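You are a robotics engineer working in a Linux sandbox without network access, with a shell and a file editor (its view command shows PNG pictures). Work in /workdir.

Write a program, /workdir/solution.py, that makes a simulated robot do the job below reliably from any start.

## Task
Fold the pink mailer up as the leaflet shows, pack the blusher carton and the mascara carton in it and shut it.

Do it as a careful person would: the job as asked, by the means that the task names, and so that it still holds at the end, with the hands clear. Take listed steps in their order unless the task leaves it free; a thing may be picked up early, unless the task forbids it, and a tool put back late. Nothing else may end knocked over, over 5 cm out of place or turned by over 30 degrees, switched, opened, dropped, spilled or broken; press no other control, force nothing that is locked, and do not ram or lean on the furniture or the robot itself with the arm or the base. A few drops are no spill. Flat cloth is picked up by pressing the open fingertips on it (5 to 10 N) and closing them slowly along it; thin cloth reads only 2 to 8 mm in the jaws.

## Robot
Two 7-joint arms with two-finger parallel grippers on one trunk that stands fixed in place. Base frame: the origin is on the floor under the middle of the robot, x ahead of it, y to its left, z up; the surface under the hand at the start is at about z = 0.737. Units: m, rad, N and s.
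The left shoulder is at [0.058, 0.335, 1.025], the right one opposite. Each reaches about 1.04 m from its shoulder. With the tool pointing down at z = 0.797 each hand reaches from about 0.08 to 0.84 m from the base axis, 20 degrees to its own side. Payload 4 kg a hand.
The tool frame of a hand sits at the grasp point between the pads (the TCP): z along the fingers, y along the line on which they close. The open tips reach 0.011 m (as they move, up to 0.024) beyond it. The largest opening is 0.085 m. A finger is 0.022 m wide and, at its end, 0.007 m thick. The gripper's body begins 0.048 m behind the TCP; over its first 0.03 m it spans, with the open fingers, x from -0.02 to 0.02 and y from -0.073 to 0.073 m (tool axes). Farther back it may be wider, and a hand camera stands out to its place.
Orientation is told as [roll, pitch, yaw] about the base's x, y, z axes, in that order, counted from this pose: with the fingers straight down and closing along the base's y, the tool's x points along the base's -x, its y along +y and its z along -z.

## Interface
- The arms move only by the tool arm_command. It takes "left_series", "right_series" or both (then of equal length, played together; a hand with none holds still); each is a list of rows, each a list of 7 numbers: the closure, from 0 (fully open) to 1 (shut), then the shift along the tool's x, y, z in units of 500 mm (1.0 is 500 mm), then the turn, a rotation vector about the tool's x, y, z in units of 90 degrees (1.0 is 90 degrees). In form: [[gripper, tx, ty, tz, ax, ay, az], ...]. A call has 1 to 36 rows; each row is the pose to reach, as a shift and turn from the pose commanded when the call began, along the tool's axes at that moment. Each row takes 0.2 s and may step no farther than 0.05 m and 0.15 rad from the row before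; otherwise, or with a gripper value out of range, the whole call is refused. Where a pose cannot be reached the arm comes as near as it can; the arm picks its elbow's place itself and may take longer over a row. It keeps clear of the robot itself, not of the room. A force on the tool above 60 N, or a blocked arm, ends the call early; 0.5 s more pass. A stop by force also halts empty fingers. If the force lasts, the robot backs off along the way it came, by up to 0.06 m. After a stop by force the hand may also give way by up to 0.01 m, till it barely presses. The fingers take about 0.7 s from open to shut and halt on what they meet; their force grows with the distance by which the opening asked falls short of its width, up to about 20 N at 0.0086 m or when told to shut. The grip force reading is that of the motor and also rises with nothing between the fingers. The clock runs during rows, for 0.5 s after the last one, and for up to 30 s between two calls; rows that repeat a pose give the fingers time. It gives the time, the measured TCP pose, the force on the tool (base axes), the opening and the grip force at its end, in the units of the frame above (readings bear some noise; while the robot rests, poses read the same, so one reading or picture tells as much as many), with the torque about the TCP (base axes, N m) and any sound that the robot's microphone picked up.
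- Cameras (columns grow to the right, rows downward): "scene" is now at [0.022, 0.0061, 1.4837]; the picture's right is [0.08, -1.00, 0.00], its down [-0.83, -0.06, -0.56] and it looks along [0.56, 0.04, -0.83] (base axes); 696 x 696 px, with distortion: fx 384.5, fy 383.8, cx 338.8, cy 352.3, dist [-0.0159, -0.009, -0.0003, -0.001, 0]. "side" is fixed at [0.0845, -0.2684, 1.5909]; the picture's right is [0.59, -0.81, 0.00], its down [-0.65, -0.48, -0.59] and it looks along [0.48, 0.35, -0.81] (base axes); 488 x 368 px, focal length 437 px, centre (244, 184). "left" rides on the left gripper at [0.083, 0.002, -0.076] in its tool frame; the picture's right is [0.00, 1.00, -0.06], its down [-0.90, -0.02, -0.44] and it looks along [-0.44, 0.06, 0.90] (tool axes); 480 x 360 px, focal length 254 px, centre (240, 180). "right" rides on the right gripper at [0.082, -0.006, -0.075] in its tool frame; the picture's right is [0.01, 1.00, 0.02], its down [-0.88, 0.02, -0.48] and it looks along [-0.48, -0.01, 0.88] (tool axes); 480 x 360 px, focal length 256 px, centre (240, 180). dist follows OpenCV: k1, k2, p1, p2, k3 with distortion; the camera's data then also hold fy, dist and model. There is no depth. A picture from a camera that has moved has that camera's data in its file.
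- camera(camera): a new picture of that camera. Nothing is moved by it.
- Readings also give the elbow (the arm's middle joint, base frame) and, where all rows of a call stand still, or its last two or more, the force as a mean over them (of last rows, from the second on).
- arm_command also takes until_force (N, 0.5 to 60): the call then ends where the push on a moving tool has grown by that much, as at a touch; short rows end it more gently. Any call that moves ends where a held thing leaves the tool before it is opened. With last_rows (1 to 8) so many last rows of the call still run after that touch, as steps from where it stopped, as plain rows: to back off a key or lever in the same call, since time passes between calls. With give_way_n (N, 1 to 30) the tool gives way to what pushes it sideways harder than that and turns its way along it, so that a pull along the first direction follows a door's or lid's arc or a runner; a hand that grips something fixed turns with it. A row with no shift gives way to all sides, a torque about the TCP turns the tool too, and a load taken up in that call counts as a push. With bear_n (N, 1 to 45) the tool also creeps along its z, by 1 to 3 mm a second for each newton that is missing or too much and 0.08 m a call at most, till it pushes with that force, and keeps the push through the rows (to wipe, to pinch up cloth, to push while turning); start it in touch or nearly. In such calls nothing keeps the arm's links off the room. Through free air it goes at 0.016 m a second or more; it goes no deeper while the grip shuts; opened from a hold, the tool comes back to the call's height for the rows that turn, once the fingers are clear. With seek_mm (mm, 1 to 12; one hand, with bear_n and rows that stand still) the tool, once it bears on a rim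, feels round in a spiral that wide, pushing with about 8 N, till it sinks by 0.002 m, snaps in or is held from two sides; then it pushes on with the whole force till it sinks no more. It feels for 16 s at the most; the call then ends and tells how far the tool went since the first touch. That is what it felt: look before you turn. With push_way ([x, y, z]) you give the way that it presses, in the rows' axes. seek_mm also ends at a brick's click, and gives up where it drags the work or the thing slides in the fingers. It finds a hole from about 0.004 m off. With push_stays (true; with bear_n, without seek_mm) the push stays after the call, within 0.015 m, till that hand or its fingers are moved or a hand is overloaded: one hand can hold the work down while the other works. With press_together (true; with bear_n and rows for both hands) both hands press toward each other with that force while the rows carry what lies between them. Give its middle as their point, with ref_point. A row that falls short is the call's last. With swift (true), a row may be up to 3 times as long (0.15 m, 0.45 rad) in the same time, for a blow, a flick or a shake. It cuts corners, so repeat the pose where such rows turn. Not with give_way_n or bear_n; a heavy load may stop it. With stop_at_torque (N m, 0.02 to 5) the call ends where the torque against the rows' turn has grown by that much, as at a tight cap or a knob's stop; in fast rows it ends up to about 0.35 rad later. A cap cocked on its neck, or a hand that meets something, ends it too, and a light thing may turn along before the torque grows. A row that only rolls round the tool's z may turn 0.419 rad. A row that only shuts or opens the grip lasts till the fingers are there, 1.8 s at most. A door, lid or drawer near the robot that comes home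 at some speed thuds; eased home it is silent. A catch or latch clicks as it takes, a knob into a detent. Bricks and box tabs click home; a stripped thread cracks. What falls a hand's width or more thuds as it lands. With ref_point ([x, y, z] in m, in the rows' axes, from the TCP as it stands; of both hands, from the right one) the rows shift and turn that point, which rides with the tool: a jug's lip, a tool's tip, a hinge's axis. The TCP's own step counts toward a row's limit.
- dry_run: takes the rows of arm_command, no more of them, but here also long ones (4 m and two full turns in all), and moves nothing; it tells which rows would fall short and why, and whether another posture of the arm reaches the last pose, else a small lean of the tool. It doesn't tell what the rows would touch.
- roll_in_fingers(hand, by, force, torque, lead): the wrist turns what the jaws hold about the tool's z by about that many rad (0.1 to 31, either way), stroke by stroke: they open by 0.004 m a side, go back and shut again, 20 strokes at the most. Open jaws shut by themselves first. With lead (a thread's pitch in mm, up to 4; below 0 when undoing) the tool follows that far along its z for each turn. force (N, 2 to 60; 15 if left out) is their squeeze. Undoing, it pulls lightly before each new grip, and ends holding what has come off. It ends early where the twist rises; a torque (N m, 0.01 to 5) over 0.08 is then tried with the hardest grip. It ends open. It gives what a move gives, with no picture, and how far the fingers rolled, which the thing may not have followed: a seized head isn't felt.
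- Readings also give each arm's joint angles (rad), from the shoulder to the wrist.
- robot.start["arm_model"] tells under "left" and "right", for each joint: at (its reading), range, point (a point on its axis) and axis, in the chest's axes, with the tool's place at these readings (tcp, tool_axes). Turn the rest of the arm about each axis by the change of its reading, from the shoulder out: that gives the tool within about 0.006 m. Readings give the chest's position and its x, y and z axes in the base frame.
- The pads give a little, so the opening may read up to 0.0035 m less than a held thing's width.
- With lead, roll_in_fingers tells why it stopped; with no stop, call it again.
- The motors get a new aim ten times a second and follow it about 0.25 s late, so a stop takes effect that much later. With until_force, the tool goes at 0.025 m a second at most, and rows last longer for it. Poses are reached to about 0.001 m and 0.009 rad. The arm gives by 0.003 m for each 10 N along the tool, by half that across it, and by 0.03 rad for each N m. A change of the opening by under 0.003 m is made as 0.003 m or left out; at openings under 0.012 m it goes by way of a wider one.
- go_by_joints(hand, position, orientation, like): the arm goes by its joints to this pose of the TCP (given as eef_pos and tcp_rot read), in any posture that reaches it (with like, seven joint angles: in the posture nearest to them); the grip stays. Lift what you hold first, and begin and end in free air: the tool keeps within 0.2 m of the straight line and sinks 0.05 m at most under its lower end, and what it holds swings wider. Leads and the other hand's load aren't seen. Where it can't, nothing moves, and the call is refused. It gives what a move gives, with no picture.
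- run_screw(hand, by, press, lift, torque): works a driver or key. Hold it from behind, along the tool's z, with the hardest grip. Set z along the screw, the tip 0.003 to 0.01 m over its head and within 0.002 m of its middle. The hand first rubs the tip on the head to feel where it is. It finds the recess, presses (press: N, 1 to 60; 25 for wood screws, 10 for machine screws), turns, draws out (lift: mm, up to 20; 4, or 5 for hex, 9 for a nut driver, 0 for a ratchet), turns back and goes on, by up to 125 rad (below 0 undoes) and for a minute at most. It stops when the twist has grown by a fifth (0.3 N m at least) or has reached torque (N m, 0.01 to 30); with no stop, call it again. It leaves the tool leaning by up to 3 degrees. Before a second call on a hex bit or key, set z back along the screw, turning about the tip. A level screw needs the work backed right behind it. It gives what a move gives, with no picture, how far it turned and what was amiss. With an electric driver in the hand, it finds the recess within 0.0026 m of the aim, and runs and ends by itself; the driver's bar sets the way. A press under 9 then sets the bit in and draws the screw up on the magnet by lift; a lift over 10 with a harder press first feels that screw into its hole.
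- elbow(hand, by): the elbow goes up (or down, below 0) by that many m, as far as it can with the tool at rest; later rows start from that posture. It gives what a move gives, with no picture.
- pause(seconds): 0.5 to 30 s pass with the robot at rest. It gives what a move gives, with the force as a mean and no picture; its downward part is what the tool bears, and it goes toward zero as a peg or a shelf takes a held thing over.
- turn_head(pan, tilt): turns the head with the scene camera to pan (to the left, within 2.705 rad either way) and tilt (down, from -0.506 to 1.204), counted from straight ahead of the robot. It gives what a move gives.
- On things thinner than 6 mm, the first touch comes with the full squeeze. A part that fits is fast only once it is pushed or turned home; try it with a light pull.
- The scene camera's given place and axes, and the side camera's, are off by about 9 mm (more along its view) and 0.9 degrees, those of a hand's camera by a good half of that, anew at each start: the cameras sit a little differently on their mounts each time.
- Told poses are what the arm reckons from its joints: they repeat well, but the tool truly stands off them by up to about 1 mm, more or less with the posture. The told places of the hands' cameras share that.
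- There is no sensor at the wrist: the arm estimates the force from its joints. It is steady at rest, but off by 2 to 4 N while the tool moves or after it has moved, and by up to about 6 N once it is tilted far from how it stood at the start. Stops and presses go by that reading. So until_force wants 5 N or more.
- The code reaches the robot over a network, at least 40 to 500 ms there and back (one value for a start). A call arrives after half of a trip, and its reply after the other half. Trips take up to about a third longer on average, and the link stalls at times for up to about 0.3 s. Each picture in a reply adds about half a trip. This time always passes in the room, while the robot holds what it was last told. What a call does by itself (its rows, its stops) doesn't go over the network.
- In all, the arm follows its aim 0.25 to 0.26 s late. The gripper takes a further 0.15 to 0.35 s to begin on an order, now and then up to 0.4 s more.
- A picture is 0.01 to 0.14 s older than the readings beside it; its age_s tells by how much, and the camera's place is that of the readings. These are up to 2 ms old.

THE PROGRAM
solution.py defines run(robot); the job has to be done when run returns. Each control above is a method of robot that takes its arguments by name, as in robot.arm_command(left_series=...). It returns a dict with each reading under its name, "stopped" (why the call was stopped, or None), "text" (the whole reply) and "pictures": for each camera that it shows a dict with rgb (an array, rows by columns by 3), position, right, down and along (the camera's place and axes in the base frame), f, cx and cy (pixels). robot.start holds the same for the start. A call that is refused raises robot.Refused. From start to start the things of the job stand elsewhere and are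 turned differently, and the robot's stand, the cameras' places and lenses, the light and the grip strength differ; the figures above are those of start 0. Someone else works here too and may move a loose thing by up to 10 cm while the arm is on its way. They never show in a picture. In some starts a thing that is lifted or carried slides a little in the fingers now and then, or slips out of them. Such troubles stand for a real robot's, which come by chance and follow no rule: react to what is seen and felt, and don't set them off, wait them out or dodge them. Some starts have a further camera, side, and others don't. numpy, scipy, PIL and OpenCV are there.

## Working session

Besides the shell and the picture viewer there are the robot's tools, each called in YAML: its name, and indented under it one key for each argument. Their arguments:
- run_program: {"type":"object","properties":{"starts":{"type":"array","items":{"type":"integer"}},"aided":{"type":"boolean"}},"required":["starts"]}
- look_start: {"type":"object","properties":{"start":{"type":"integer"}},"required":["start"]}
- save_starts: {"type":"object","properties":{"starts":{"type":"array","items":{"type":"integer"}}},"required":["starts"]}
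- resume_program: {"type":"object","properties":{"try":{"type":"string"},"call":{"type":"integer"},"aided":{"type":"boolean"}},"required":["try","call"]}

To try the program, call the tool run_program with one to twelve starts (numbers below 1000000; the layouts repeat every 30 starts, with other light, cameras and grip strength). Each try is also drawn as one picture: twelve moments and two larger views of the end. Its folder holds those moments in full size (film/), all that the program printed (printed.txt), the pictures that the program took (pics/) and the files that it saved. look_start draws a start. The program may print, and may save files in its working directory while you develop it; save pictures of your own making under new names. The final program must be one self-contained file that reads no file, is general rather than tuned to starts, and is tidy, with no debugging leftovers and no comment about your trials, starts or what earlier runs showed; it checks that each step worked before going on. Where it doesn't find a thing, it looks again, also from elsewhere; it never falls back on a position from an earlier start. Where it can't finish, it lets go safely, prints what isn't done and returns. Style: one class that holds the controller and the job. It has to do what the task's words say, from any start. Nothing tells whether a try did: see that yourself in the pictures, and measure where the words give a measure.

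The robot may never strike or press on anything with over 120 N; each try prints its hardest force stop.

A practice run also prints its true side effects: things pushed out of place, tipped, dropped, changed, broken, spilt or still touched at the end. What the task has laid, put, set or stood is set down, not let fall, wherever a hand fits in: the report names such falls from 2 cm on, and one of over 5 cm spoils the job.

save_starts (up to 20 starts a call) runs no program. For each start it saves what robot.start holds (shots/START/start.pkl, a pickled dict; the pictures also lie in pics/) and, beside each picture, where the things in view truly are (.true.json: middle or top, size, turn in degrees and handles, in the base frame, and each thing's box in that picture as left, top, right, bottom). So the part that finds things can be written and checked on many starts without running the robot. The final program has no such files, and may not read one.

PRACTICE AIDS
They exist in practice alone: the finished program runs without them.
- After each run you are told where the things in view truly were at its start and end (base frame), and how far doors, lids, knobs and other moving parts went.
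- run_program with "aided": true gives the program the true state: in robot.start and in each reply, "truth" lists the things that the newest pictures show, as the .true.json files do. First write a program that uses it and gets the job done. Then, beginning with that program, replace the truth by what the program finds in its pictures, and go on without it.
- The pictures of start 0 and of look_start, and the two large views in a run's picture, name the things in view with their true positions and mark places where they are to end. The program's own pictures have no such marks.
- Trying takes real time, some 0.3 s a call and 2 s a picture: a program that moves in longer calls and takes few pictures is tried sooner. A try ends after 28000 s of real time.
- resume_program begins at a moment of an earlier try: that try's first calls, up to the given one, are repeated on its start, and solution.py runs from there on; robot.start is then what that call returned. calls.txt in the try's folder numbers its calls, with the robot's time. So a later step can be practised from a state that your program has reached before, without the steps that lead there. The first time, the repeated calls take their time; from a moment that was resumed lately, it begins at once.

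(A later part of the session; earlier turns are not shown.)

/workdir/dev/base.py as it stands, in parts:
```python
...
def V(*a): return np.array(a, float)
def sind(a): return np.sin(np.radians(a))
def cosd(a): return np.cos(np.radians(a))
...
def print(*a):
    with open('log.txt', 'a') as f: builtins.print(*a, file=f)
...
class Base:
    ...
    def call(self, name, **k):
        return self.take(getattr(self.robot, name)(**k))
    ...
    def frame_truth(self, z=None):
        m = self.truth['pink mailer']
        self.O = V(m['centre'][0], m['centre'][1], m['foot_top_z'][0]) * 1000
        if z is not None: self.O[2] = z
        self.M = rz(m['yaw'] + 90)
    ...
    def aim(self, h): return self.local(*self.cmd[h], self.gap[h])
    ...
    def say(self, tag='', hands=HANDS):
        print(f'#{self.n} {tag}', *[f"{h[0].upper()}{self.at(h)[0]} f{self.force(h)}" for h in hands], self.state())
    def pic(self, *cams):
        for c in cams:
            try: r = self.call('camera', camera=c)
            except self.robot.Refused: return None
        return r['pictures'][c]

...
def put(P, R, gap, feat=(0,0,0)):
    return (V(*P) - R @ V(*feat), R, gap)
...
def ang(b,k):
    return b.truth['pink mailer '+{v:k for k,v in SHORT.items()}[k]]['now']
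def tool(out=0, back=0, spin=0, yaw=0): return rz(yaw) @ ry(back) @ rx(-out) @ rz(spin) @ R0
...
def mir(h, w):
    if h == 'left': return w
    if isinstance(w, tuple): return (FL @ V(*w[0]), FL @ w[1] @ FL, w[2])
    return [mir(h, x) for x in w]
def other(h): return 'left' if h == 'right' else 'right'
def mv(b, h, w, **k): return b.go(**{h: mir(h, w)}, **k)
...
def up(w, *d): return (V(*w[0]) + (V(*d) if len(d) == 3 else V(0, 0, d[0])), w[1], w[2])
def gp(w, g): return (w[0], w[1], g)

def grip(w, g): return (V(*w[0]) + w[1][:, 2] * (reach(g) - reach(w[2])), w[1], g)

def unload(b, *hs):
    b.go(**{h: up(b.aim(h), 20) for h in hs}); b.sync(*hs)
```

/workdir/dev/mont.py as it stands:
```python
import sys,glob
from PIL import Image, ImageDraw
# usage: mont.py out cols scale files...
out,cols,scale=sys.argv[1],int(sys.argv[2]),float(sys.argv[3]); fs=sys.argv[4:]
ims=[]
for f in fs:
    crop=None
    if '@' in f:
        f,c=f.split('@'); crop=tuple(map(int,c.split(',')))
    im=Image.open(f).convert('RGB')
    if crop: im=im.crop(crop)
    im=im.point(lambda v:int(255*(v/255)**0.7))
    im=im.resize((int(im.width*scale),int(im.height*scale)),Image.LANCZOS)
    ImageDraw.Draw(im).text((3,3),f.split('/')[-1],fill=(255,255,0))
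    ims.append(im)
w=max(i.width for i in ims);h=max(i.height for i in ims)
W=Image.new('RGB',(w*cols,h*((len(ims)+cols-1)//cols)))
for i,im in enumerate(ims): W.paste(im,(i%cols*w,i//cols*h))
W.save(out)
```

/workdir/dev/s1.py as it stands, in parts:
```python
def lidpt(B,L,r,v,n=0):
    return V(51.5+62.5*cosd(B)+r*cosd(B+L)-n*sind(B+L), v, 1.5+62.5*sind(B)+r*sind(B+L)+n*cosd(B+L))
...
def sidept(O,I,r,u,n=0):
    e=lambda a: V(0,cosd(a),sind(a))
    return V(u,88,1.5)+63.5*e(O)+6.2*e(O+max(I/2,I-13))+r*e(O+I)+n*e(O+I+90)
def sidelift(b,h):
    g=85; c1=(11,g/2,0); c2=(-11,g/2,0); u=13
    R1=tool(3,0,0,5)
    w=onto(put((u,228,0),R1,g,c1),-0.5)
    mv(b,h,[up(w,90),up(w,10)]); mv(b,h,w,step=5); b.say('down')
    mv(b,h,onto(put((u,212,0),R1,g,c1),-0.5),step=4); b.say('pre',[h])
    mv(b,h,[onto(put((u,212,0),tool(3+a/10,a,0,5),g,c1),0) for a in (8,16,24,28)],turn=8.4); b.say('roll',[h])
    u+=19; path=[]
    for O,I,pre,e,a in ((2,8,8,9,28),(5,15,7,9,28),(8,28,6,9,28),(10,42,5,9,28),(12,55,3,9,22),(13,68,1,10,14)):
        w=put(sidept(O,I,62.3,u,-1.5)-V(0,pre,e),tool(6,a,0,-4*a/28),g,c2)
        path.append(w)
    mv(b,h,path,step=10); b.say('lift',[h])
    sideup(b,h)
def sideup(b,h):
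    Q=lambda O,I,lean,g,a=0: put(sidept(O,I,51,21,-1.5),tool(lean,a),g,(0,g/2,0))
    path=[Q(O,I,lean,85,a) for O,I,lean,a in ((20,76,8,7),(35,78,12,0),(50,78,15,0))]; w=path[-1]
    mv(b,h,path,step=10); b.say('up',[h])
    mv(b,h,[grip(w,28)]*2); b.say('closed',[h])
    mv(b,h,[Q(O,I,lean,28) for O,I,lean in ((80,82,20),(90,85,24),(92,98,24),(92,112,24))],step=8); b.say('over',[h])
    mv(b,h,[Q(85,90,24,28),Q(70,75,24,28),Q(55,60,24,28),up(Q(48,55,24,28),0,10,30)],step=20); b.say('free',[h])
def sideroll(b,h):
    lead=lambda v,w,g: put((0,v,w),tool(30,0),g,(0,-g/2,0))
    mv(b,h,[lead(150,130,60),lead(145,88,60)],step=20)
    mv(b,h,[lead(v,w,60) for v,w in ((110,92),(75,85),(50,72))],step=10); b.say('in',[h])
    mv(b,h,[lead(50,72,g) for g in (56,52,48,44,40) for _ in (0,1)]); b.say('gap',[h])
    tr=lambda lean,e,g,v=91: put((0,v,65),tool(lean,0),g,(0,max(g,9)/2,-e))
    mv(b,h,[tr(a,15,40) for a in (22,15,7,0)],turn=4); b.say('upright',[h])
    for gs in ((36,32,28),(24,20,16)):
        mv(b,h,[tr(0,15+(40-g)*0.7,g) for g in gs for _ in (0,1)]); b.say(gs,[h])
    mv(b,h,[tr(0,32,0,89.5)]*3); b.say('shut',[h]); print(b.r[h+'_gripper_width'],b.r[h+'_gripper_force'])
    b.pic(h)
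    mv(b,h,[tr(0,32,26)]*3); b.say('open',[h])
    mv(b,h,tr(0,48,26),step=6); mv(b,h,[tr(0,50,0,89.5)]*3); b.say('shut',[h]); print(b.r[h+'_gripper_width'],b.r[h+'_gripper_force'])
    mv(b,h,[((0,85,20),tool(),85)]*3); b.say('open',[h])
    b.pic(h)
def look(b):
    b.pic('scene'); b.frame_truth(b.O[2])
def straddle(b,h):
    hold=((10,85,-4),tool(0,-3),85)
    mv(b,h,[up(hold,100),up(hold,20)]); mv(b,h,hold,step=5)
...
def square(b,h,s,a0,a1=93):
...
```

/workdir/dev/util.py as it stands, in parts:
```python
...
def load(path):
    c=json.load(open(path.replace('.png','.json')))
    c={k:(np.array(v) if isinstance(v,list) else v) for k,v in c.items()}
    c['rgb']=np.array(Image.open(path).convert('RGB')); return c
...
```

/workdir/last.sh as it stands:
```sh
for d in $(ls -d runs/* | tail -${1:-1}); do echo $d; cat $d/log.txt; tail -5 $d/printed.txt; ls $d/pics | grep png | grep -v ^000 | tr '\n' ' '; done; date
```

```bash
cd /workdir && python3 - <<'E'
s=open('dev/s1.py').read()
s=s.replace("c2=(-11,g/2,0); u=13","c2=(-11,g/2,0); u=-33").replace("sidept(O,I,51,21,-1.5)","sidept(O,I,51,-25,-1.5)")
s=s.replace("""(92,112,24))],step=8); b.say('over',[h])
""","""(92,112,24))],step=8); b.say('over',[h])
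    b.call('pause',seconds=6); b.say('held',[h])
""")
i=s.index("    for gs in ((36,32,28)"); j=s.index("def look(b)")
s=s[:i]+'''    mv(b,h,[tr(0,e,g) for g,e in ((36,18),(32,22),(28,28)) for _ in (0,1)]); b.say('28',[h])
    mv(b,h,[tr(0,48,28)],step=6); b.say('deep',[h])
    mv(b,h,[tr(0,50,0,89.5)]*3); b.say('shut',[h]); print(b.r[h+'_gripper_width'],b.r[h+'_gripper_force'])
    mv(b,h,[grip(tr(0,50,0,89.5),30)]*3); b.say('open',[h])
    mv(b,h,[((0,85,85),tool(),30),((0,83,85),tool(),0),((0,83,75),tool(),0)]); mv(b,h,((0,83,58),tool(),0),step=4); b.say('press',[h])
    mv(b,h,((0,83,100),tool(),0))
'''+s[j:]
open('dev/s1.py','w').write(s)
E
cat > dev/e11.py <<'E'
def main(b):
    b.pic('scene'); b.frame_truth(749)
    b.cmd['left']=(b.cmd['left'][0]-V(0,0,6),b.cmd['left'][1])
    square(b,'right',1,ang(b,'B'))
    square(b,'right',-1,ang(b,'F'))
    look(b); b.say('sq')
    sidelift(b,'right'); look(b)
    sideroll(b,'right'); look(b); b.say('end')
    unload(b,'left'); mv(b,'left',((10,100,110),tool(0,-3),85))
    straddle(b,'right'); look(b)
    sidelift(b,'left'); look(b)
    sideroll(b,'left'); look(b); b.say('end')
E
cat dev/base.py dev/s1.py dev/e11.py > solution.py
```

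```text
(no output)
```

resume_program:
  try: "021_start18"
  call: 53
  aided: true

```text
start 18: the program ran to its end; ended at 271 s after 64 calls; force stops 0; side effects: mailer right roll is still touched; picture: runs/027_start18/film.png
truly, at the start (base frame, m): pink mailer middle [0.404, -0.059, 0.75], turned -92.0 degrees; blusher carton middle [0.593, -0.36, 0.757], turned -52.0 degrees; pink mailer inside top [0.408, -0.059, 0.752], turned -92.0 degrees; mascara carton middle [0.501, 0.312, 0.758], turned 134.0 degrees; pink mailer right back ear middle [0.483, -0.169, 0.75], turned to 0.0 degrees (shut 90.0, open 0.0); pink mailer right lid wing middle [0.565, -0.164, 0.75], turned to 0.0 degrees (shut 90.0, open 0.0); pink mailer right wall top middle [0.4, -0.214, 0.75], turned to -0.0 degrees (shut 90.0, open 0.0); pink mailer left inner wall middle [0.409, 0.129, 0.75], turned to -0.0 degrees (shut 90.0, open 0.0); pink mailer right outer wall middle [0.401, -0.179, 0.75], turned to -0.0 degrees (shut 90.0, open 0.0); pink mailer right inner wall middle [0.399, -0.248, 0.75], turned to -0.0 degrees (shut 90.0, open 0.0); pink mailer left wall top middle [0.408, 0.096, 0.75], turned to -0.0 degrees (shut 90.0, open 0.0); pink mailer left back ear middle [0.488, 0.046, 0.75], turned to 0.0 degrees (shut 90.0, open 0.0); pink mailer left lid wing middle [0.571, 0.036, 0.75], turned to 0.0 degrees (shut 90.0, open 0.0); pink mailer back wall middle [0.487, -0.062, 0.75], turned to -0.0 degrees (shut 90.0, open 0.0); pink mailer left outer wall middle [0.407, 0.061, 0.75], turned to -0.0 degrees (shut 90.0, open 0.0); pink mailer lid middle [0.568, -0.064, 0.75], turned to -0.0 degrees (shut 90.0, open 0.0)
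truly, at the end (base frame, m): pink mailer middle [0.407, -0.065, 0.75], turned -95.0 degrees; blusher carton middle [0.593, -0.36, 0.757], turned -52.0 degrees; pink mailer inside top [0.411, -0.065, 0.752], turned -95.0 degrees; mascara carton middle [0.501, 0.312, 0.758], turned 134.0 degrees; pink mailer right inner wall middle [0.4, -0.146, 0.782], turned to 85.3 degrees (shut 90.0, open 0.0); pink mailer right outer wall middle [0.399, -0.153, 0.782], turned to 89.6 degrees (shut 90.0, open 0.0); pink mailer right back ear middle [0.429, -0.152, 0.781], turned to 89.4 degrees (shut 90.0, open 0.0); pink mailer right front ear middle [0.371, -0.147, 0.781], turned to 89.4 degrees (shut 90.0, open 0.0); pink mailer right wall top middle [0.4, -0.149, 0.813], turned to 94.0 degrees (shut 90.0, open 0.0); pink mailer left wall top middle [0.415, 0.02, 0.813], turned to 90.9 degrees (shut 90.0, open 0.0); pink mailer left lid wing middle [0.494, 0.028, 0.856], turned to -0.0 degrees (shut 90.0, open 0.0); pink mailer left inner wall middle [0.415, 0.017, 0.783], turned to 88.5 degrees (shut 90.0, open 0.0); pink mailer left outer wall middle [0.415, 0.024, 0.782], turned to 89.5 degrees (shut 90.0, open 0.0); pink mailer back wall middle [0.459, -0.069, 0.782], turned to 89.0 degrees (shut 90.0, open 0.0); pink mailer left front ear middle [0.386, 0.023, 0.781], turned to 89.4 degrees (shut 90.0, open 0.0); pink mailer left back ear middle [0.444, 0.018, 0.781], turned to 89.4 degrees (shut 90.0, open 0.0)
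truly, parts that move: pink mailer right back ear turns from 90 (shut) to 0 (open) degrees: 0 at the start, -40.3 to 144 on the way, 89.4 at the end; pink mailer right lid wing turns from 90 (shut) to 0 (open) degrees: 0 at the start, -2.5 to 5 on the way, 0.6 at the end; pink mailer right wall top turns from 90 (shut) to 0 (open) degrees: -0 at the start, -0 to 94.2 on the way, 94 at the end; pink mailer left inner wall turns from 90 (shut) to 0 (open) degrees: -0 at the start, -0 to 109.7 on the way, 88.5 at the end; pink mailer right outer wall turns from 90 (shut) to 0 (open) degrees: -0 at the start, -0 to 90.5 on the way, 89.6 at the end; pink mailer right inner wall turns from 90 (shut) to 0 (open) degrees: -0 at the start, -0 to 109.1 on the way, 85.3 at the end; pink mailer left wall top turns from 90 (shut) to 0 (open) degrees: -0 at the start, -0 to 98.3 on the way, 90.9 at the end; pink mailer left back ear turns from 90 (shut) to 0 (open) degrees: 0 at the start, -40.3 to 146.6 on the way, 89.4 at the end
```

```bash
cd /workdir && sh last.sh
```

```text
runs/027_start18
#3 pinch R[ 28.4 -84.7  36.2] f[0.5 2.4 2.5] F=80 B=78 lFE=82 rFE=84 lBE=82 rBE=90 | box [0. 0. 1.] y0 t0
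#4 pulled R[ 21.3 -85.2  29.5] f[2.  1.4 2.5] B=93 | box [ 1.1 -0.9  1. ] y0 t0
#5 free R[ 20.6 -85.3  80.8] f[1.5 0.7 0.3] B=86 LID=-29 rBE=81 | box [ 0.1 -1.   1. ] y0 t0
#7 pinch R[-26.8 -85.6  35.2] f[ 1.  -3.2  1.5] rFE=90 | box [ 0.1 -1.   1. ] y0 t0
#8 pulled R[-20.2 -85.3  29.2] f[0.9 0.2 1.2] F=93 | box [ 0.1 -1.   1. ] y0 t0
#9 free R[-20.7 -84.9  80.7] f[-0.   0.5  0.1] F=88 rFE=84 | box [ 0.1 -1.   1. ] y0 t0
#10 sq L[10.4 84.5  2.8] f[ 0.2  1.2 13.1] R[-20.8 -83.9  80.7] f[-0.   0.5  0.1]  | box [0. 0. 1.] y0 t0
#12 down L[10.4 84.5  2.8] f[ 0.3  1.2 13. ] R[ -18.4 -185.6    2.6] f[-0.7  1.1  0.5]  | box [0. 0. 1.] y0 t0
#13 pre R[ -19.6 -173.9    2.5] f[-0.6 -6.4  2.5]  | box [-0.3  3.   1. ] y0 t0
#14 roll R[ -18.6 -172.3   10.9] f[ 0.2 -4.4  1.5] rT=2 rI=2 | box [0.7 3.1 1. ] y0 t0
#15 lift R[ -25.5 -119.9   80.8] f[-0.  -0.9  0.6] rO=12 rT=52 rI=14 | box [-0.3  3.   1. ] y0 t0
#16 up R[-24.9 -53.4 109.3] f[ 2.5 -3.6  1.3] rO=45 rT=68 rI=12 | box [-0.3  3.   1. ] y0 t0
#17 closed R[-25.  -50.6  96.6] f[ 2.5 -2.   1.6] F=86 B=83 rBE=83 rO=61 rT=75 | box [-0.3  3.   1. ] y0 t0
#18 over R[-24.7 -18.6  51.9] f[ 0.7 -0.5  3.2] rFE=89 rBE=92 rO=86 rT=67 rI=58 | box [-0.3  3.   1. ] y0 t0
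#19 held R[-24.7 -18.6  51.5] f[ 0.5 -0.1  1.6] rBE=88 rT=72 rI=52 | box [-0.3  3.   1. ] y0 t0
#20 free R[ -24.9 -117.2  141.5] f[-0.7  0.7 -0.3] rFE=84 rT=42 rI=27 | box [0.7 3.1 1. ] y0 t0
#23 in R[ -0.4 -75.6  57.9] f[ 1.  -1.2  2.5] B=82 rFE=88 rO=82 rT=60 rI=33 | box [0. 0. 1.] y0 t0
#24 gap R[ -0.1 -68.8  62.6] f[ 1.6 -4.7  0.4] rFE=92 rBE=91 rO=90 rT=54 | box [0. 0. 3.] y0 t1
   ! 25 ['stopped in row 7 (right hand): the held thing left the tool; the commanded pose is now the measured one']
#26 upright R[ -0.1 -71.2  49.8] f[-0.1 -0.2  1.1] rFE=89 rBE=89 rT=78 rI=42 | box [0. 0. 1.] y0 t0
   ! 27 ['stopped in row 5 (right hand): the held thing left the tool; the commanded pose is now the measured one']
#28 28 R[  0.9 -76.4  38.8] f[-0.7 -1.1  4.4] rO=89 rT=86 rI=59 | box [0. 0. 1.] y0 t0
#29 deep R[  0.3 -76.7  17.3] f[-0.2  0.7  3.3] rT=88 rI=71 | box [0. 0. 1.] y0 t0
#30 shut R[ -0.1 -84.5  17.2] f[0.2 1.2 7.5] rT=71 rI=109 | box [0. 0. 1.] y0 t0
0.0091 35.5
#31 open R[  0.  -85.2  15.7] f[0.5 1.1 1.2] rT=73 rI=106 | box [ 0.1 -1.   1. ] y0 t0
   ! 33 ['heard: click']
#33 press R[  0.3 -81.6  65.9] f[-1.3 -0.1 17.5] rT=86 rI=93 | box [ 0.1 -1.   1. ] y0 t0
#35 end L[10.  84.4  3.4] f[1.2 0.3 0.9] R[ -0.6 -81.9  99.8] f[-0.7  0.2  0.4] B=88 rT=90 rI=90 | box [0. 0. 1.] y0 t0
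#42 down L[-17.5 187.1   1.9] f[-0.1 -0.3  0.1] R[ 10.5 -83.3   6.6] f[-0.8 -1.5 28.9] F=88 rO=90 rT=94 rI=85 | box [0. 0. 1.] y0 t0
#43 pre L[-17.7 176.6   2.2] f[ 0.3 11.1  1.5]  | box [0. 0. 1.] y0 t0
#44 roll L[-16.5 175.2  10.2] f[-1.7  6.7 -1.1] lT=5 lI=5 | box [ 0.1 -1.   1. ] y0 t0
#45 lift L[-24.  120.4  79.8] f[ 1.9  1.9 -1.3] lO=11 lT=55 lI=15 | box [ 0.1 -1.   1. ] y0 t0
#46 up L[-24.2  55.1 107.6] f[-1.3  2.5 -0.2] lFE=84 lBE=84 lO=45 lT=69 lI=13 | box [ 0.1 -1.   1. ] y0 t0
#47 closed L[-24.   51.8  95.5] f[ 0.7 -0.6 -1.4] lFE=86 lBE=86 lO=61 lT=75 | box [ 0.1 -1.   1. ] y0 t0
#48 over L[-24.7  19.1  51. ] f[ 0.4 -3.8  2.7] lFE=89 lBE=89 lO=85 lT=80 lI=42 | box [ 0.1 -1.   1. ] y0 t0
#49 held L[-24.8  19.1  50.6] f[ 0.2 -5.   1.4]  | box [ 0.1 -1.   1. ] y0 t0
#50 free L[-25.1 117.5 140.5] f[-1.4 -2.7 -2.3] lFE=84 lT=45 lI=22 | box [ 0.1 -1.   1. ] y0 t0
#53 in L[ 0.1 75.5 56.6] f[-0.3 -0.5 -1.7] lFE=89 lT=64 lI=27 | box [0. 0. 1.] y0 t0
#54 gap L[-0.3 70.1 61.5] f[-1.9  4.1 -2.3] lO=90 lT=61 | box [1.  0.1 3. ] y0 t1
   ! 55 ['stopped in row 5 (left hand): the held thing left the tool; the commanded pose is now the measured one']
#56 upright L[-0.1 72.  50.6] f[1.2 1.2 2.6] lO=87 lT=86 lI=34 | box [ 0.3 -4.   1. ] y0 t0
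#57 28 L[ 0.6 77.9 37.2] f[-0.5 -0.7  4. ] lO=89 lT=98 lI=51 | box [ 1.2 -1.9  1. ] y0 t0
#58 deep L[ 0.7 77.3 17.7] f[ 0.4 -1.3  3.8] lI=63 | box [ 1.2 -1.9  1. ] y0 t0
#59 shut L[ 0.4 84.4 17.9] f[-1.9 -2.7  9. ] lT=70 lI=110 | box [ 1.1 -0.9  1. ] y0 t0
0.0091 35.3
#60 open L[ 0.1 86.  14.6] f[-0.6 -0.1 -0.1] lT=77 lI=102 | box [ 1.1 -0.9  2. ] y0 t0
   ! 62 ['heard: click']
#62 press L[ 0.2 81.8 64.8] f[-1.2  0.3 16.4] lO=90 lT=91 lI=88 | box [ 0.2 -2.   1. ] y0 t0
#64 end L[ 0.4 86.1 99.7] f[-0.7 -0.3 -0.5] R[ 11.5 -80.9   7.5] f[2.5 1.2 4.5]  | box [0. 0. 1.] y0 t0
071_scene.png 082_scene.png 095_scene.png 111_scene.png 116_scene.png 129_scene.png 143_scene.png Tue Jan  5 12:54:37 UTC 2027
```

```bash
cd /workdir; ls runs/002_start0/pics | grep png | head -30; python3 - <<'E'
import json,glob
from PIL import Image
for n in range(20):
    for t in json.load(open(f'shots/{n}/pics/000_scene.true.json')):
        if isinstance(t,dict) and 'leaf' in t.get('name',''): print(n,t)
E
```

```text
000_left.png
000_right.png
000_scene.png
000_side.png
002_right.png
005_right.png
007_right.png
010_right.png
012_right.png
015_right.png
017_right.png
018_scene.png
```

```bash
cd /workdir && python3 dev/mont.py v/a.png 3 0.9 $(ls runs/002_start0/pics/*.png | grep -v 000_ | head -6)
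```

```text
(no output)
```

View /workdir/v/a.png

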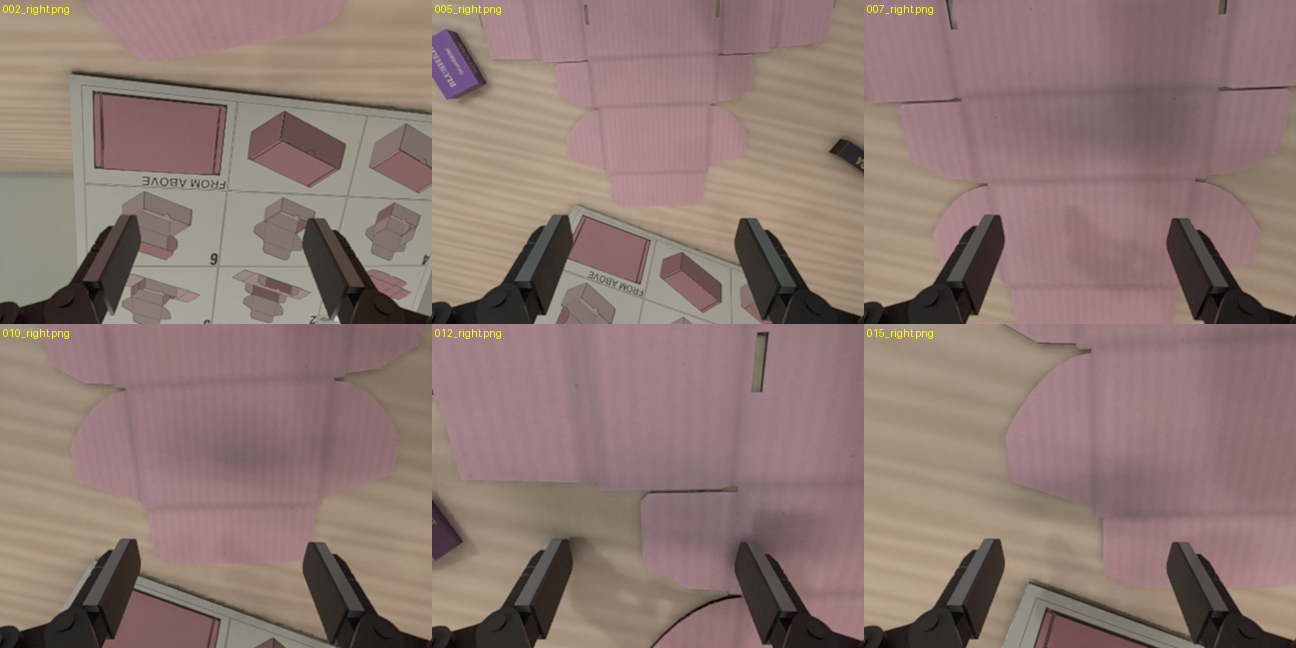

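```bash
cd /workdir && tail -2 runs/027_start18/calls.txt && cat >> dev/s1.py <<'E'
def park(b,h,z=150):
    p,R,g=mir(h,b.aim(h))
    mv(b,h,[((p[0],p[1],max(p[2],110)),R,g),((-10,180,z),tool(20,0),g)])
def lidhold(b,h,B,L):
    R=tool(25,90-B-L,90); w=(lidpt(B,L,78,45),R,50)
    mv(b,h,[(lidpt(B,L,165,150),R,50),(w[0]-R[:,2]*95,R,50)]); mv(b,h,w,step=20)
    mv(b,h,[gp(w,0)]*3); b.say('lidhold',[h]); print(b.r[h+'_gripper_width'])
def lidfree(b,h):
    p,R,g=mir(h,b.aim(h))
    mv(b,h,[(p,R,40)]*3+[(p-R[:,2]*95,R,40),(p-R[:,2]*95+V(0,70,0),R,40)]); b.say('lidfree',[])
def wing(b,h,B,L,top=168,wait=4):
    R=tool(45,0); D=B+L; en=V(-sind(D),0,cosd(D)); ev=V(0,1,0)
    def P(f,d=36):
        dw=ev*cosd(f)+en*sind(f); n=ev*sind(f)-en*cosd(f)
        k=max(-n@R@V(x,y,0) for x in (-11,11) for y in (-7.3,7.3))
        return (lidpt(B,L,58,77)+dw*d+n*(1.5+k),R,0)
    s=P(0)[0]-en*22
    mv(b,h,[(s+V(0,60,20),R,0),(s,R,0)]); b.say('behind',[h])
    mv(b,h,[P(f) for f in list(range(15,160,15))+[top]],step=12); b.say('top',[h])
    b.call('pause',seconds=wait)
    mv(b,h,[P(f) for f in (145,125,105,85,65)]+[up(P(65),0,60,10)],step=20); b.say('wing',[])
def toppress(b,h,u=-5):
    R=tool(28,0); w=put((u,90,60),R,0)
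    mv(b,h,[up(w,0,15,60),up(w,18)]); mv(b,h,w,step=4); b.say('hold',[h])
def flappt(D,T,r,v,n=0): return V(51.5+99.5*cosd(D)+r*cosd(D+T)-n*sind(D+T),v,64+99.5*sind(D)+r*sind(D+T)+n*cosd(D+T))
def flap(b,h,D):
    p,R,g=mir(h,b.aim(h))
    W=lambda D,T,g: (flappt(D,T,22,45),tool(25,90-D-T,90),g)
    mv(b,h,[(p,R,30)]*3+[W(D,0,30)]); mv(b,h,[W(D,0,0)]*3); b.say('flap pinch',[h])
    toppress(b,other(h))
    mv(b,h,[W(D+(40-D)*s,88*s,0) for s in np.linspace(0,1,11)[1:]],turn=8); b.say('flap over')
    b.call('pause',seconds=4)
    mv(b,h,[W(40+(D-40)*s,88-43*s,0) for s in (0.25,0.5,0.75,1)],turn=8)
    p,R,g=W(D,45,60)
    mv(b,h,[(p,R,g)]*3+[(p-R[:,2]*60,R,g)]); b.say('flap',[h])
E
cat > dev/e11.py <<'E'
def main(b):
    b.pic('scene'); b.frame_truth(749)
    unload(b,'right'); park(b,'right'); park(b,'left'); look(b)
    B,L=ang(b,'B'),-29
    lidhold(b,'left',B,L); wing(b,'right',B,L); lidfree(b,'left'); b.pic('scene')
    lidhold(b,'right',B,L); wing(b,'left',B,L); b.pic('scene')
    flap(b,'right',B+L); b.pic('scene'); b.say('end')
E
cat dev/base.py dev/s1.py dev/e11.py > solution.py
```

```text
116 271.0 s arm_command
117 271.1 s camera
```

resume_program:
  try: "027_start18"
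  call: 116
  aided: true

```text
start 18: the program ran to its end; ended at 347 s after 31 calls; force stops 0; side effects: none; picture: runs/028_start18/film.png
truly, at the start (base frame, m): pink mailer middle [0.404, -0.059, 0.75], turned -92.0 degrees; blusher carton middle [0.593, -0.36, 0.757], turned -52.0 degrees; pink mailer inside top [0.408, -0.059, 0.752], turned -92.0 degrees; mascara carton middle [0.501, 0.312, 0.758], turned 134.0 degrees; pink mailer right back ear middle [0.483, -0.169, 0.75], turned to 0.0 degrees (shut 90.0, open 0.0); pink mailer right lid wing middle [0.565, -0.164, 0.75], turned to 0.0 degrees (shut 90.0, open 0.0); pink mailer right wall top middle [0.4, -0.214, 0.75], turned to -0.0 degrees (shut 90.0, open 0.0); pink mailer left inner wall middle [0.409, 0.129, 0.75], turned to -0.0 degrees (shut 90.0, open 0.0); pink mailer right outer wall middle [0.401, -0.179, 0.75], turned to -0.0 degrees (shut 90.0, open 0.0); pink mailer right inner wall middle [0.399, -0.248, 0.75], turned to -0.0 degrees (shut 90.0, open 0.0); pink mailer left wall top middle [0.408, 0.096, 0.75], turned to -0.0 degrees (shut 90.0, open 0.0); pink mailer left back ear middle [0.488, 0.046, 0.75], turned to 0.0 degrees (shut 90.0, open 0.0); pink mailer left lid wing middle [0.571, 0.036, 0.75], turned to 0.0 degrees (shut 90.0, open 0.0); pink mailer back wall middle [0.487, -0.062, 0.75], turned to -0.0 degrees (shut 90.0, open 0.0); pink mailer left outer wall middle [0.407, 0.061, 0.75], turned to -0.0 degrees (shut 90.0, open 0.0); pink mailer lid middle [0.568, -0.064, 0.75], turned to -0.0 degrees (shut 90.0, open 0.0)
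truly, at the end (base frame, m): pink mailer middle [0.402, -0.074, 0.75], turned -92.0 degrees; blusher carton middle [0.593, -0.36, 0.757], turned -52.0 degrees; pink mailer inside top [0.406, -0.074, 0.752], turned -92.0 degrees; mascara carton middle [0.501, 0.312, 0.758], turned 134.0 degrees; pink mailer left wall top middle [0.405, 0.011, 0.813], turned to 90.7 degrees (shut 90.0, open 0.0); pink mailer left outer wall middle [0.405, 0.014, 0.782], turned to 89.6 degrees (shut 90.0, open 0.0); pink mailer left inner wall middle [0.404, 0.007, 0.783], turned to 88.6 degrees (shut 90.0, open 0.0); pink mailer left back ear middle [0.433, 0.01, 0.78], turned to 89.4 degrees (shut 90.0, open 0.0); pink mailer left front ear middle [0.375, 0.012, 0.781], turned to 89.4 degrees (shut 90.0, open 0.0); pink mailer left lid wing middle [0.463, -0.002, 0.868], turned to 97.3 degrees (shut 90.0, open 0.0); pink mailer tuck flap middle [0.499, -0.077, 0.924], turned to 50.9 degrees (shut 90.0, open 0.0); pink mailer right lid wing middle [0.459, -0.15, 0.868], turned to 97.2 degrees (shut 90.0, open 0.0); pink mailer back wall middle [0.454, -0.075, 0.782], turned to 90.2 degrees (shut 90.0, open 0.0); pink mailer front wall middle [0.351, -0.073, 0.782], turned to 89.5 degrees (shut 90.0, open 0.0); pink mailer lid middle [0.481, -0.076, 0.855], turned to -32.9 degrees (shut 90.0, open 0.0); pink mailer right wall top middle [0.4, -0.159, 0.813], turned to 94.0 degrees (shut 90.0, open 0.0)
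truly, parts that move: pink mailer right back ear turns from 90 (shut) to 0 (open) degrees: 0 at the start, 0 to 92.3 on the way, 89.4 at the end; pink mailer right lid wing turns from 90 (shut) to 0 (open) degrees: 0 at the start, 0 to 167.8 on the way, 97.2 at the end; pink mailer right wall top turns from 90 (shut) to 0 (open) degrees: -0 at the start, -0 to 94.2 on the way, 94 at the end; pink mailer left inner wall turns from 90 (shut) to 0 (open) degrees: -0 at the start, -0 to 109.7 on the way, 88.6 at the end; pink mailer right outer wall turns from 90 (shut) to 0 (open) degrees: -0 at the start, -0 to 90.5 on the way, 89.6 at the end; pink mailer right inner wall turns from 90 (shut) to 0 (open) degrees: -0 at the start, -0 to 109.1 on the way, 85.4 at the end; pink mailer left wall top turns from 90 (shut) to 0 (open) degrees: -0 at the start, -0 to 98.3 on the way, 90.7 at the end; pink mailer left back ear turns from 90 (shut) to 0 (open) degrees: 0 at the start, 0 to 90 on the way, 89.4 at the end
```

```bash
cd /workdir && sh last.sh
```

```text
runs/028_start18
#8 lidhold L[ 91.   44.3 132.4] f[-1.5 -0.8  0.4] B=90 LID=-30 lBE=89 lO=90 lT=91 lI=88 rO=90 rT=94 rI=85 | box [-1.7 -3.2  1. ] y0 t0
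0.0029
#9 behind R[ 112.5 -112.5   96.7] f[ 2.8 -0.5  1.3] rBE=89 | box [-1.7 -3.2  1. ] y0 t0
#10 top R[ 64.5 -44.4 124.2] f[ 1.3 -1.2  2.2] rW=168 rFE=89 | box [-1.8 -2.2  3. ] y0 t2
#12 wing rW=97 | box [-1.7 -3.2  2. ] y0 t1
#13 lidfree  | box [-1.7 -3.2  1. ] y0 t0
#17 lidhold R[ 91.7 -45.  135.3] f[ 1.2 -1.8  7.1] LID=-24 T=3 | box [-12.9  -2.1   8. ] y1 t8
0.0032
#18 behind L[112.4 114.   96.4] f[-2.1 -2.9 -1.8]  | box [-12.9  -2.1   9. ] y1 t8
#19 top L[ 63.8  44.5 123.5] f[-3.1 -2.8 -2.1] lW=168 lFE=89 | box [-12.9  -2.1   9. ] y0 t9
#21 wing lW=97 | box [-12.9  -2.1   9. ] y0 t9
#24 flap pinch R[112.5 -45.2 169.9] f[0.8 0.9 2.4] LID=-31 | box [-9.9 -1.9  4. ] y0 t3
#26 hold L[-5.4 90.  59.8] f[-0.6  0.4 -1.5] F=89 LID=-33 | box [-7.7 -3.7  2. ] y1 t0
#27 flap over L[-4.4 89.8 61.1] f[0.5 0.  0. ] R[113.5 -45.7 146.4] f[ 1.4 -2.9  2.7] LID=-47 T=90 | box [-8.7 -3.8  6. ] y1 t5
#30 flap R[ 81.5 -70.5 224.1] f[2.4 1.5 1.2] LID=-33 T=51 | box [-4.2 -9.4  1. ] y3 t0
#31 end L[-5.5 89.2 59.8] f[-1.4 -1.4  0.2] R[ 81.5 -70.5 224.1] f[2.4 1.5 1.2]  | box [-4.2 -9.4  1. ] y3 t0
146_scene.png 150_scene.png 160_scene.png 169_scene.png 179_scene.png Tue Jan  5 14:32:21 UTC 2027
```

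```bash
cd /workdir && tail -1 runs/028_start18/calls.txt && python3 - <<'E'
s=open('dev/s1.py').read()
i=s.index("def toppress"); j=s.index("def flappt")
s=s[:i]+'''def toppress(b,h,u=-25):
    R=tool(32,0); w=put((u,85.5,59),R,50,(0,-25,0))
    mv(b,h,[up(w,0,25,70),up(w,18)]); mv(b,h,w,step=4); b.say('hold',[h])
'''+s[j:]
s+='''
def shut(b,h,D0,T0):
    g=56; v=25
    def W(D,T,lean=0):
        return put(flappt(D,T,32,v,-1.5),tool(5,-lean,90),g,(0,g/2+(7.3 if D+T<180 else 0),0))
    w=W(D0,T0)
    mv(b,h,[up(w,20,60,60),up(w,20,0,50),up(w,20,0,0)]); b.say('behind',[h])
    for D,T,lean in ((75,60,0),(95,68,0),(115,80,0),(130,98,0),(140,112,2),(147,118,7),(153,117,12),(158,116,15)):
        mv(b,h,W(D,T,lean),step=12); b.say((D,T),[h])
    R=tool(5,0,90)
    rear=lambda u,z,g: put((u,v,z),R,g,(0,-g/2,0))
    mv(b,h,rear(0,80,g),step=6); b.say('rear',[h])
    mv(b,h,rear(-32,74,g),step=8); b.say('rear',[h])
    mv(b,other(h),up(mir(other(h),b.aim(other(h))),0,20,50))
    for z in (68,64,60,56):
        mv(b,h,rear(-32,z,g),step=4); b.say(z,[h])
    mv(b,h,rear(-32,80,g),step=8); b.say('off',[h])
    mv(b,h,rear(-32,150,g)); b.say('off',[h])
'''
open('dev/s1.py','w').write(s)
E
cat > dev/e11.py <<'E'
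def main(b):
    b.pic('scene'); b.frame_truth(749)
    mv(b,'left',up(b.aim('left'),0,20,50))
    toppress(b,'left')
    shut(b,'right',57,51); b.pic('scene'); b.call('pause',seconds=5); b.say('end')
E
cat dev/base.py dev/s1.py dev/e11.py > solution.py
```

```text
147 347.1 s camera
```

resume_program:
  try: "028_start18"
  call: 146
  aided: true

```text
start 18: the program ran to its end; ended at 381 s after 25 calls; force stops 0; side effects: none; picture: runs/029_start18/film.png
truly, at the start (base frame, m): pink mailer middle [0.404, -0.059, 0.75], turned -92.0 degrees; blusher carton middle [0.593, -0.36, 0.757], turned -52.0 degrees; pink mailer inside top [0.408, -0.059, 0.752], turned -92.0 degrees; mascara carton middle [0.501, 0.312, 0.758], turned 134.0 degrees; pink mailer right back ear middle [0.483, -0.169, 0.75], turned to 0.0 degrees (shut 90.0, open 0.0); pink mailer right lid wing middle [0.565, -0.164, 0.75], turned to 0.0 degrees (shut 90.0, open 0.0); pink mailer right wall top middle [0.4, -0.214, 0.75], turned to -0.0 degrees (shut 90.0, open 0.0); pink mailer left inner wall middle [0.409, 0.129, 0.75], turned to -0.0 degrees (shut 90.0, open 0.0); pink mailer right outer wall middle [0.401, -0.179, 0.75], turned to -0.0 degrees (shut 90.0, open 0.0); pink mailer right inner wall middle [0.399, -0.248, 0.75], turned to -0.0 degrees (shut 90.0, open 0.0); pink mailer left wall top middle [0.408, 0.096, 0.75], turned to -0.0 degrees (shut 90.0, open 0.0); pink mailer left back ear middle [0.488, 0.046, 0.75], turned to 0.0 degrees (shut 90.0, open 0.0); pink mailer left lid wing middle [0.571, 0.036, 0.75], turned to 0.0 degrees (shut 90.0, open 0.0); pink mailer back wall middle [0.487, -0.062, 0.75], turned to -0.0 degrees (shut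 90.0, open 0.0); pink mailer left outer wall middle [0.407, 0.061, 0.75], turned to -0.0 degrees (shut 90.0, open 0.0); pink mailer lid middle [0.568, -0.064, 0.75], turned to -0.0 degrees (shut 90.0, open 0.0)
truly, at the end (base frame, m): pink mailer middle [0.387, -0.076, 0.75], turned -97.0 degrees; blusher carton middle [0.593, -0.36, 0.757], turned -52.0 degrees; pink mailer inside top [0.391, -0.077, 0.752], turned -97.0 degrees; mascara carton middle [0.501, 0.312, 0.758], turned 134.0 degrees; pink mailer tuck flap middle [0.33, -0.07, 0.871], turned to 42.5 degrees (shut 90.0, open 0.0); pink mailer left wall top middle [0.397, 0.008, 0.813], turned to 94.1 degrees (shut 90.0, open 0.0); pink mailer left lid wing middle [0.393, -0.002, 0.825], turned to 97.2 degrees (shut 90.0, open 0.0); pink mailer lid middle [0.398, -0.077, 0.843], turned to 51.9 degrees (shut 90.0, open 0.0); pink mailer left outer wall middle [0.397, 0.012, 0.782], turned to 89.6 degrees (shut 90.0, open 0.0); pink mailer left front ear middle [0.369, 0.012, 0.78], turned to 89.5 degrees (shut 90.0, open 0.0); pink mailer left inner wall middle [0.397, 0.005, 0.782], turned to 85.2 degrees (shut 90.0, open 0.0); pink mailer right lid wing middle [0.375, -0.149, 0.825], turned to 97.1 degrees (shut 90.0, open 0.0); pink mailer right wall top middle [0.377, -0.161, 0.813], turned to 94.0 degrees (shut 90.0, open 0.0); pink mailer front wall middle [0.337, -0.07, 0.782], turned to 90.7 degrees (shut 90.0, open 0.0); pink mailer right inner wall middle [0.378, -0.157, 0.782], turned to 85.4 degrees (shut 90.0, open 0.0); pink mailer right outer wall middle [0.377, -0.164, 0.782], turned to 89.6 degrees (shut 90.0, open 0.0)
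truly, parts that move: pink mailer right back ear turns from 90 (shut) to 0 (open) degrees: 0 at the start, 0 to 0 on the way, 0 at the end; pink mailer right lid wing turns from 90 (shut) to 0 (open) degrees: 0 at the start, 0 to 167.8 on the way, 97.1 at the end; pink mailer right wall top turns from 90 (shut) to 0 (open) degrees: -0 at the start, -0 to 94 on the way, 94 at the end; pink mailer left inner wall turns from 90 (shut) to 0 (open) degrees: -0 at the start, -0 to 88.6 on the way, 85.2 at the end; pink mailer right outer wall turns from 90 (shut) to 0 (open) degrees: -0 at the start, -0 to 89.6 on the way, 89.6 at the end; pink mailer right inner wall turns from 90 (shut) to 0 (open) degrees: -0 at the start, -0 to 85.4 on the way, 85.4 at the end; pink mailer left wall top turns from 90 (shut) to 0 (open) degrees: -0 at the start, -0 to 94.1 on the way, 94.1 at the end; pink mailer left back ear turns from 90 (shut) to 0 (open) degrees: 0 at the start, 0 to 0 on the way, 0 at the end
```

```bash
cd /workdir && sh last.sh
```

```text
runs/029_start18
#4 hold L[-24.2 105.6  50.3] f[-1.  -0.5  6.7] F=90 B=90 LID=-33 T=51 lW=97 rW=97 lFE=90 lO=90 lT=91 lI=89 rT=94 rI=85 | box [0. 0. 1.] y0 t0
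#5 behind R[152.2 -24.9 178.7] f[-0.1  1.4  0.6]  | box [0. 0. 1.] y0 t0
#6 (75, 60) R[ 90.4 -25.7 184. ] f[0.4 0.3 1.7] LID=-14 T=55 | box [0. 0. 1.] y0 t0
#7 (95, 68) R[ 48.1 -25.5 175. ] f[2.1 1.7 3.9] LID=5 T=64 | box [0. 0. 1.] y0 t0
#8 (115, 80) R[  5.7 -25.9 148.5] f[-1.3  0.6  4.2] LID=30 T=66 | box [0. 0. 1.] y0 t0
#9 (130, 98) R[ -8.7 -26.3 117.9] f[-2.1 -0.1  4.9] LID=46 T=85 rO=90 | box [2.  0.1 1. ] y1 t0
#10 (140, 112) R[-10.3 -26.8  99.4] f[-2.6 -1.5  5.4] LID=59 T=82 rFE=89 | box [8.9 2.3 1. ] y5 t0
#11 (147, 118) R[ -9.7 -26.6  89.5] f[-1.9 -1.3  3.5] LID=66 T=79 | box [12.8  5.5  1. ] y8 t0
#12 (153, 117) R[-11.8 -26.6  83.1] f[-0.3 -2.3  4.1] LID=71 T=75 lW=101 | box [13.8  5.5  1. ] y8 t0
#13 (158, 116) R[-13.5 -25.6  77.4] f[ 0.8 -0.7  6.1] LID=74 lW=103 | box [13.8  6.5  1. ] y9 t0
#14 rear R[-25.8 -26.4  81.9] f[ 2.1 -1.9  6.4] T=51 lW=101 lT=93 lI=87 | box [9.9 4.3 1. ] y7 t0
#15 rear R[-60.1 -26.   74.9] f[1.3 0.2 2.1] LID=82 lW=97 | box [-8.9 -2.3  1. ] y-5 t0
#17 68 R[-59.9 -25.8  69.8] f[1.1 0.8 6.9] LID=86 T=46 | box [-9.9 -2.3  1. ] y-5 t0
#18 64 R[-57.8 -25.7  68.1] f[ 2.9 -0.3 10.8] T=42 | box [-9.9 -2.3  1. ] y-5 t0
#19 60 R[-58.2 -25.   65.2] f[3.2 0.9 7.1] F=91 T=40 | box [-16.   -1.6   1. ] y-4 t0
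#20 56 R[-58.1 -24.8  61.3] f[ 4.5 -0.4 10.8] T=42 | box [-20.9  -2.7   1. ] y-5 t0
   ! 21 ['stopped in row 3 (right hand): the held thing left the tool; the commanded pose is now the measured one']
#22 off R[-59.8 -25.2  80.7] f[ 0.2 -0.7  1.5] LID=77 | box [-11.   -1.4   1. ] y-3 t0
#23 off R[-59.6 -24.6 150.2] f[0.  1.6 1.6] LID=52 | box [-14.9  -2.5   1. ] y-5 t0
#25 end L[-25.3 126.4  95.6] f[-0.2 -1.9 -2.3] R[-59.9 -24.6 149.7] f[0.  1.9 1.7]  | box [-14.9  -2.5   1. ] y-5 t0
182_scene.png 206_scene.png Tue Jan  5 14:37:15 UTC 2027
```

```bash
cd /workdir && python3 - <<'E'
s=open('dev/s1.py').read()
s=s.replace("""R=tool(32,0); w=put((u,85.5,59),R,50,(0,-25,0))
    mv(b,h,[up(w,0,25,70),up(w,18)]); mv(b,h,w,step=4); b.say('hold',[h])""","""R=tool(30,0); w=put((u,85,59),R,30,(0,-15,0))
    mv(b,h,[up(w,0,25,70),up(w,18)])
    for d in (0,5,10):
        mv(b,h,up(w,-d),step=4); b.say('hold',[h]); print(b.r[h+'_gripper_width'])""")
s=s.replace("g=56; v=25","g=62; v=-8").replace("put(flappt(D,T,32,v,-1.5),tool(5,-lean,90)","put(flappt(D,T,36+(7.3 if D+T<180 else 0),v,-1.5),tool(8,-lean,90)")
s=s.replace("(153,117,12),(158,116,15))","(152,117,12),(156,116,15))").replace("R=tool(5,0,90)","R=tool(8,0,90)")
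open('dev/s1.py','w').write(s)
E
cat dev/base.py dev/s1.py dev/e11.py > solution.py
```

```text
(no output)
```

resume_program:
  try: "028_start18"
  call: 146
  aided: true

```text
start 18: the program ran to its end; ended at 382 s after 26 calls; force stops 0; side effects: none; picture: runs/030_start18/film.png
truly, at the start (base frame, m): pink mailer middle [0.404, -0.059, 0.75], turned -92.0 degrees; blusher carton middle [0.593, -0.36, 0.757], turned -52.0 degrees; pink mailer inside top [0.408, -0.059, 0.752], turned -92.0 degrees; mascara carton middle [0.501, 0.312, 0.758], turned 134.0 degrees; pink mailer right back ear middle [0.483, -0.169, 0.75], turned to 0.0 degrees (shut 90.0, open 0.0); pink mailer right lid wing middle [0.565, -0.164, 0.75], turned to 0.0 degrees (shut 90.0, open 0.0); pink mailer right wall top middle [0.4, -0.214, 0.75], turned to -0.0 degrees (shut 90.0, open 0.0); pink mailer left inner wall middle [0.409, 0.129, 0.75], turned to -0.0 degrees (shut 90.0, open 0.0); pink mailer right outer wall middle [0.401, -0.179, 0.75], turned to -0.0 degrees (shut 90.0, open 0.0); pink mailer right inner wall middle [0.399, -0.248, 0.75], turned to -0.0 degrees (shut 90.0, open 0.0); pink mailer left wall top middle [0.408, 0.096, 0.75], turned to -0.0 degrees (shut 90.0, open 0.0); pink mailer left back ear middle [0.488, 0.046, 0.75], turned to 0.0 degrees (shut 90.0, open 0.0); pink mailer left lid wing middle [0.571, 0.036, 0.75], turned to 0.0 degrees (shut 90.0, open 0.0); pink mailer back wall middle [0.487, -0.062, 0.75], turned to -0.0 degrees (shut 90.0, open 0.0); pink mailer left outer wall middle [0.407, 0.061, 0.75], turned to -0.0 degrees (shut 90.0, open 0.0); pink mailer lid middle [0.568, -0.064, 0.75], turned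 to -0.0 degrees (shut 90.0, open 0.0)
truly, at the end (base frame, m): pink mailer middle [0.4, -0.069, 0.75], turned -92.0 degrees; blusher carton middle [0.593, -0.36, 0.757], turned -52.0 degrees; pink mailer inside top [0.404, -0.069, 0.752], turned -92.0 degrees; mascara carton middle [0.501, 0.312, 0.758], turned 134.0 degrees; pink mailer left wall top middle [0.402, 0.016, 0.813], turned to 94.2 degrees (shut 90.0, open 0.0); pink mailer left outer wall middle [0.402, 0.019, 0.782], turned to 89.6 degrees (shut 90.0, open 0.0); pink mailer left front ear middle [0.373, 0.017, 0.781], turned to 89.4 degrees (shut 90.0, open 0.0); pink mailer left lid wing middle [0.403, 0.005, 0.788], turned to 97.1 degrees (shut 90.0, open 0.0); pink mailer left inner wall middle [0.402, 0.012, 0.782], turned to 85.1 degrees (shut 90.0, open 0.0); pink mailer lid middle [0.4, -0.069, 0.811], turned to 91.5 degrees (shut 90.0, open 0.0); pink mailer front wall middle [0.348, -0.068, 0.782], turned to 89.2 degrees (shut 90.0, open 0.0); pink mailer tuck flap middle [0.351, -0.068, 0.781], turned to 88.1 degrees (shut 90.0, open 0.0); pink mailer right wall top middle [0.397, -0.154, 0.813], turned to 94.0 degrees (shut 90.0, open 0.0); pink mailer right lid wing middle [0.399, -0.143, 0.788], turned to 97.1 degrees (shut 90.0, open 0.0); pink mailer back wall middle [0.45, -0.071, 0.782], turned to 91.2 degrees (shut 90.0, open 0.0); pink mailer right inner wall middle [0.397, -0.15, 0.782], turned to 85.4 degrees (shut 90.0, open 0.0)
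truly, parts that move: pink mailer right back ear turns from 90 (shut) to 0 (open) degrees: 0 at the start, 0 to 89.4 on the way, 89.4 at the end; pink mailer right lid wing turns from 90 (shut) to 0 (open) degrees: 0 at the start, 0 to 97.2 on the way, 97.1 at the end; pink mailer right wall top turns from 90 (shut) to 0 (open) degrees: -0 at the start, -0 to 94 on the way, 94 at the end; pink mailer left inner wall turns from 90 (shut) to 0 (open) degrees: -0 at the start, -0 to 88.6 on the way, 85.1 at the end; pink mailer right outer wall turns from 90 (shut) to 0 (open) degrees: -0 at the start, -0 to 89.6 on the way, 89.6 at the end; pink mailer right inner wall turns from 90 (shut) to 0 (open) degrees: -0 at the start, -0 to 85.4 on the way, 85.4 at the end; pink mailer left wall top turns from 90 (shut) to 0 (open) degrees: -0 at the start, -0 to 94.2 on the way, 94.2 at the end; pink mailer left back ear turns from 90 (shut) to 0 (open) degrees: 0 at the start, 0 to 90.2 on the way, 89.5 at the end
```

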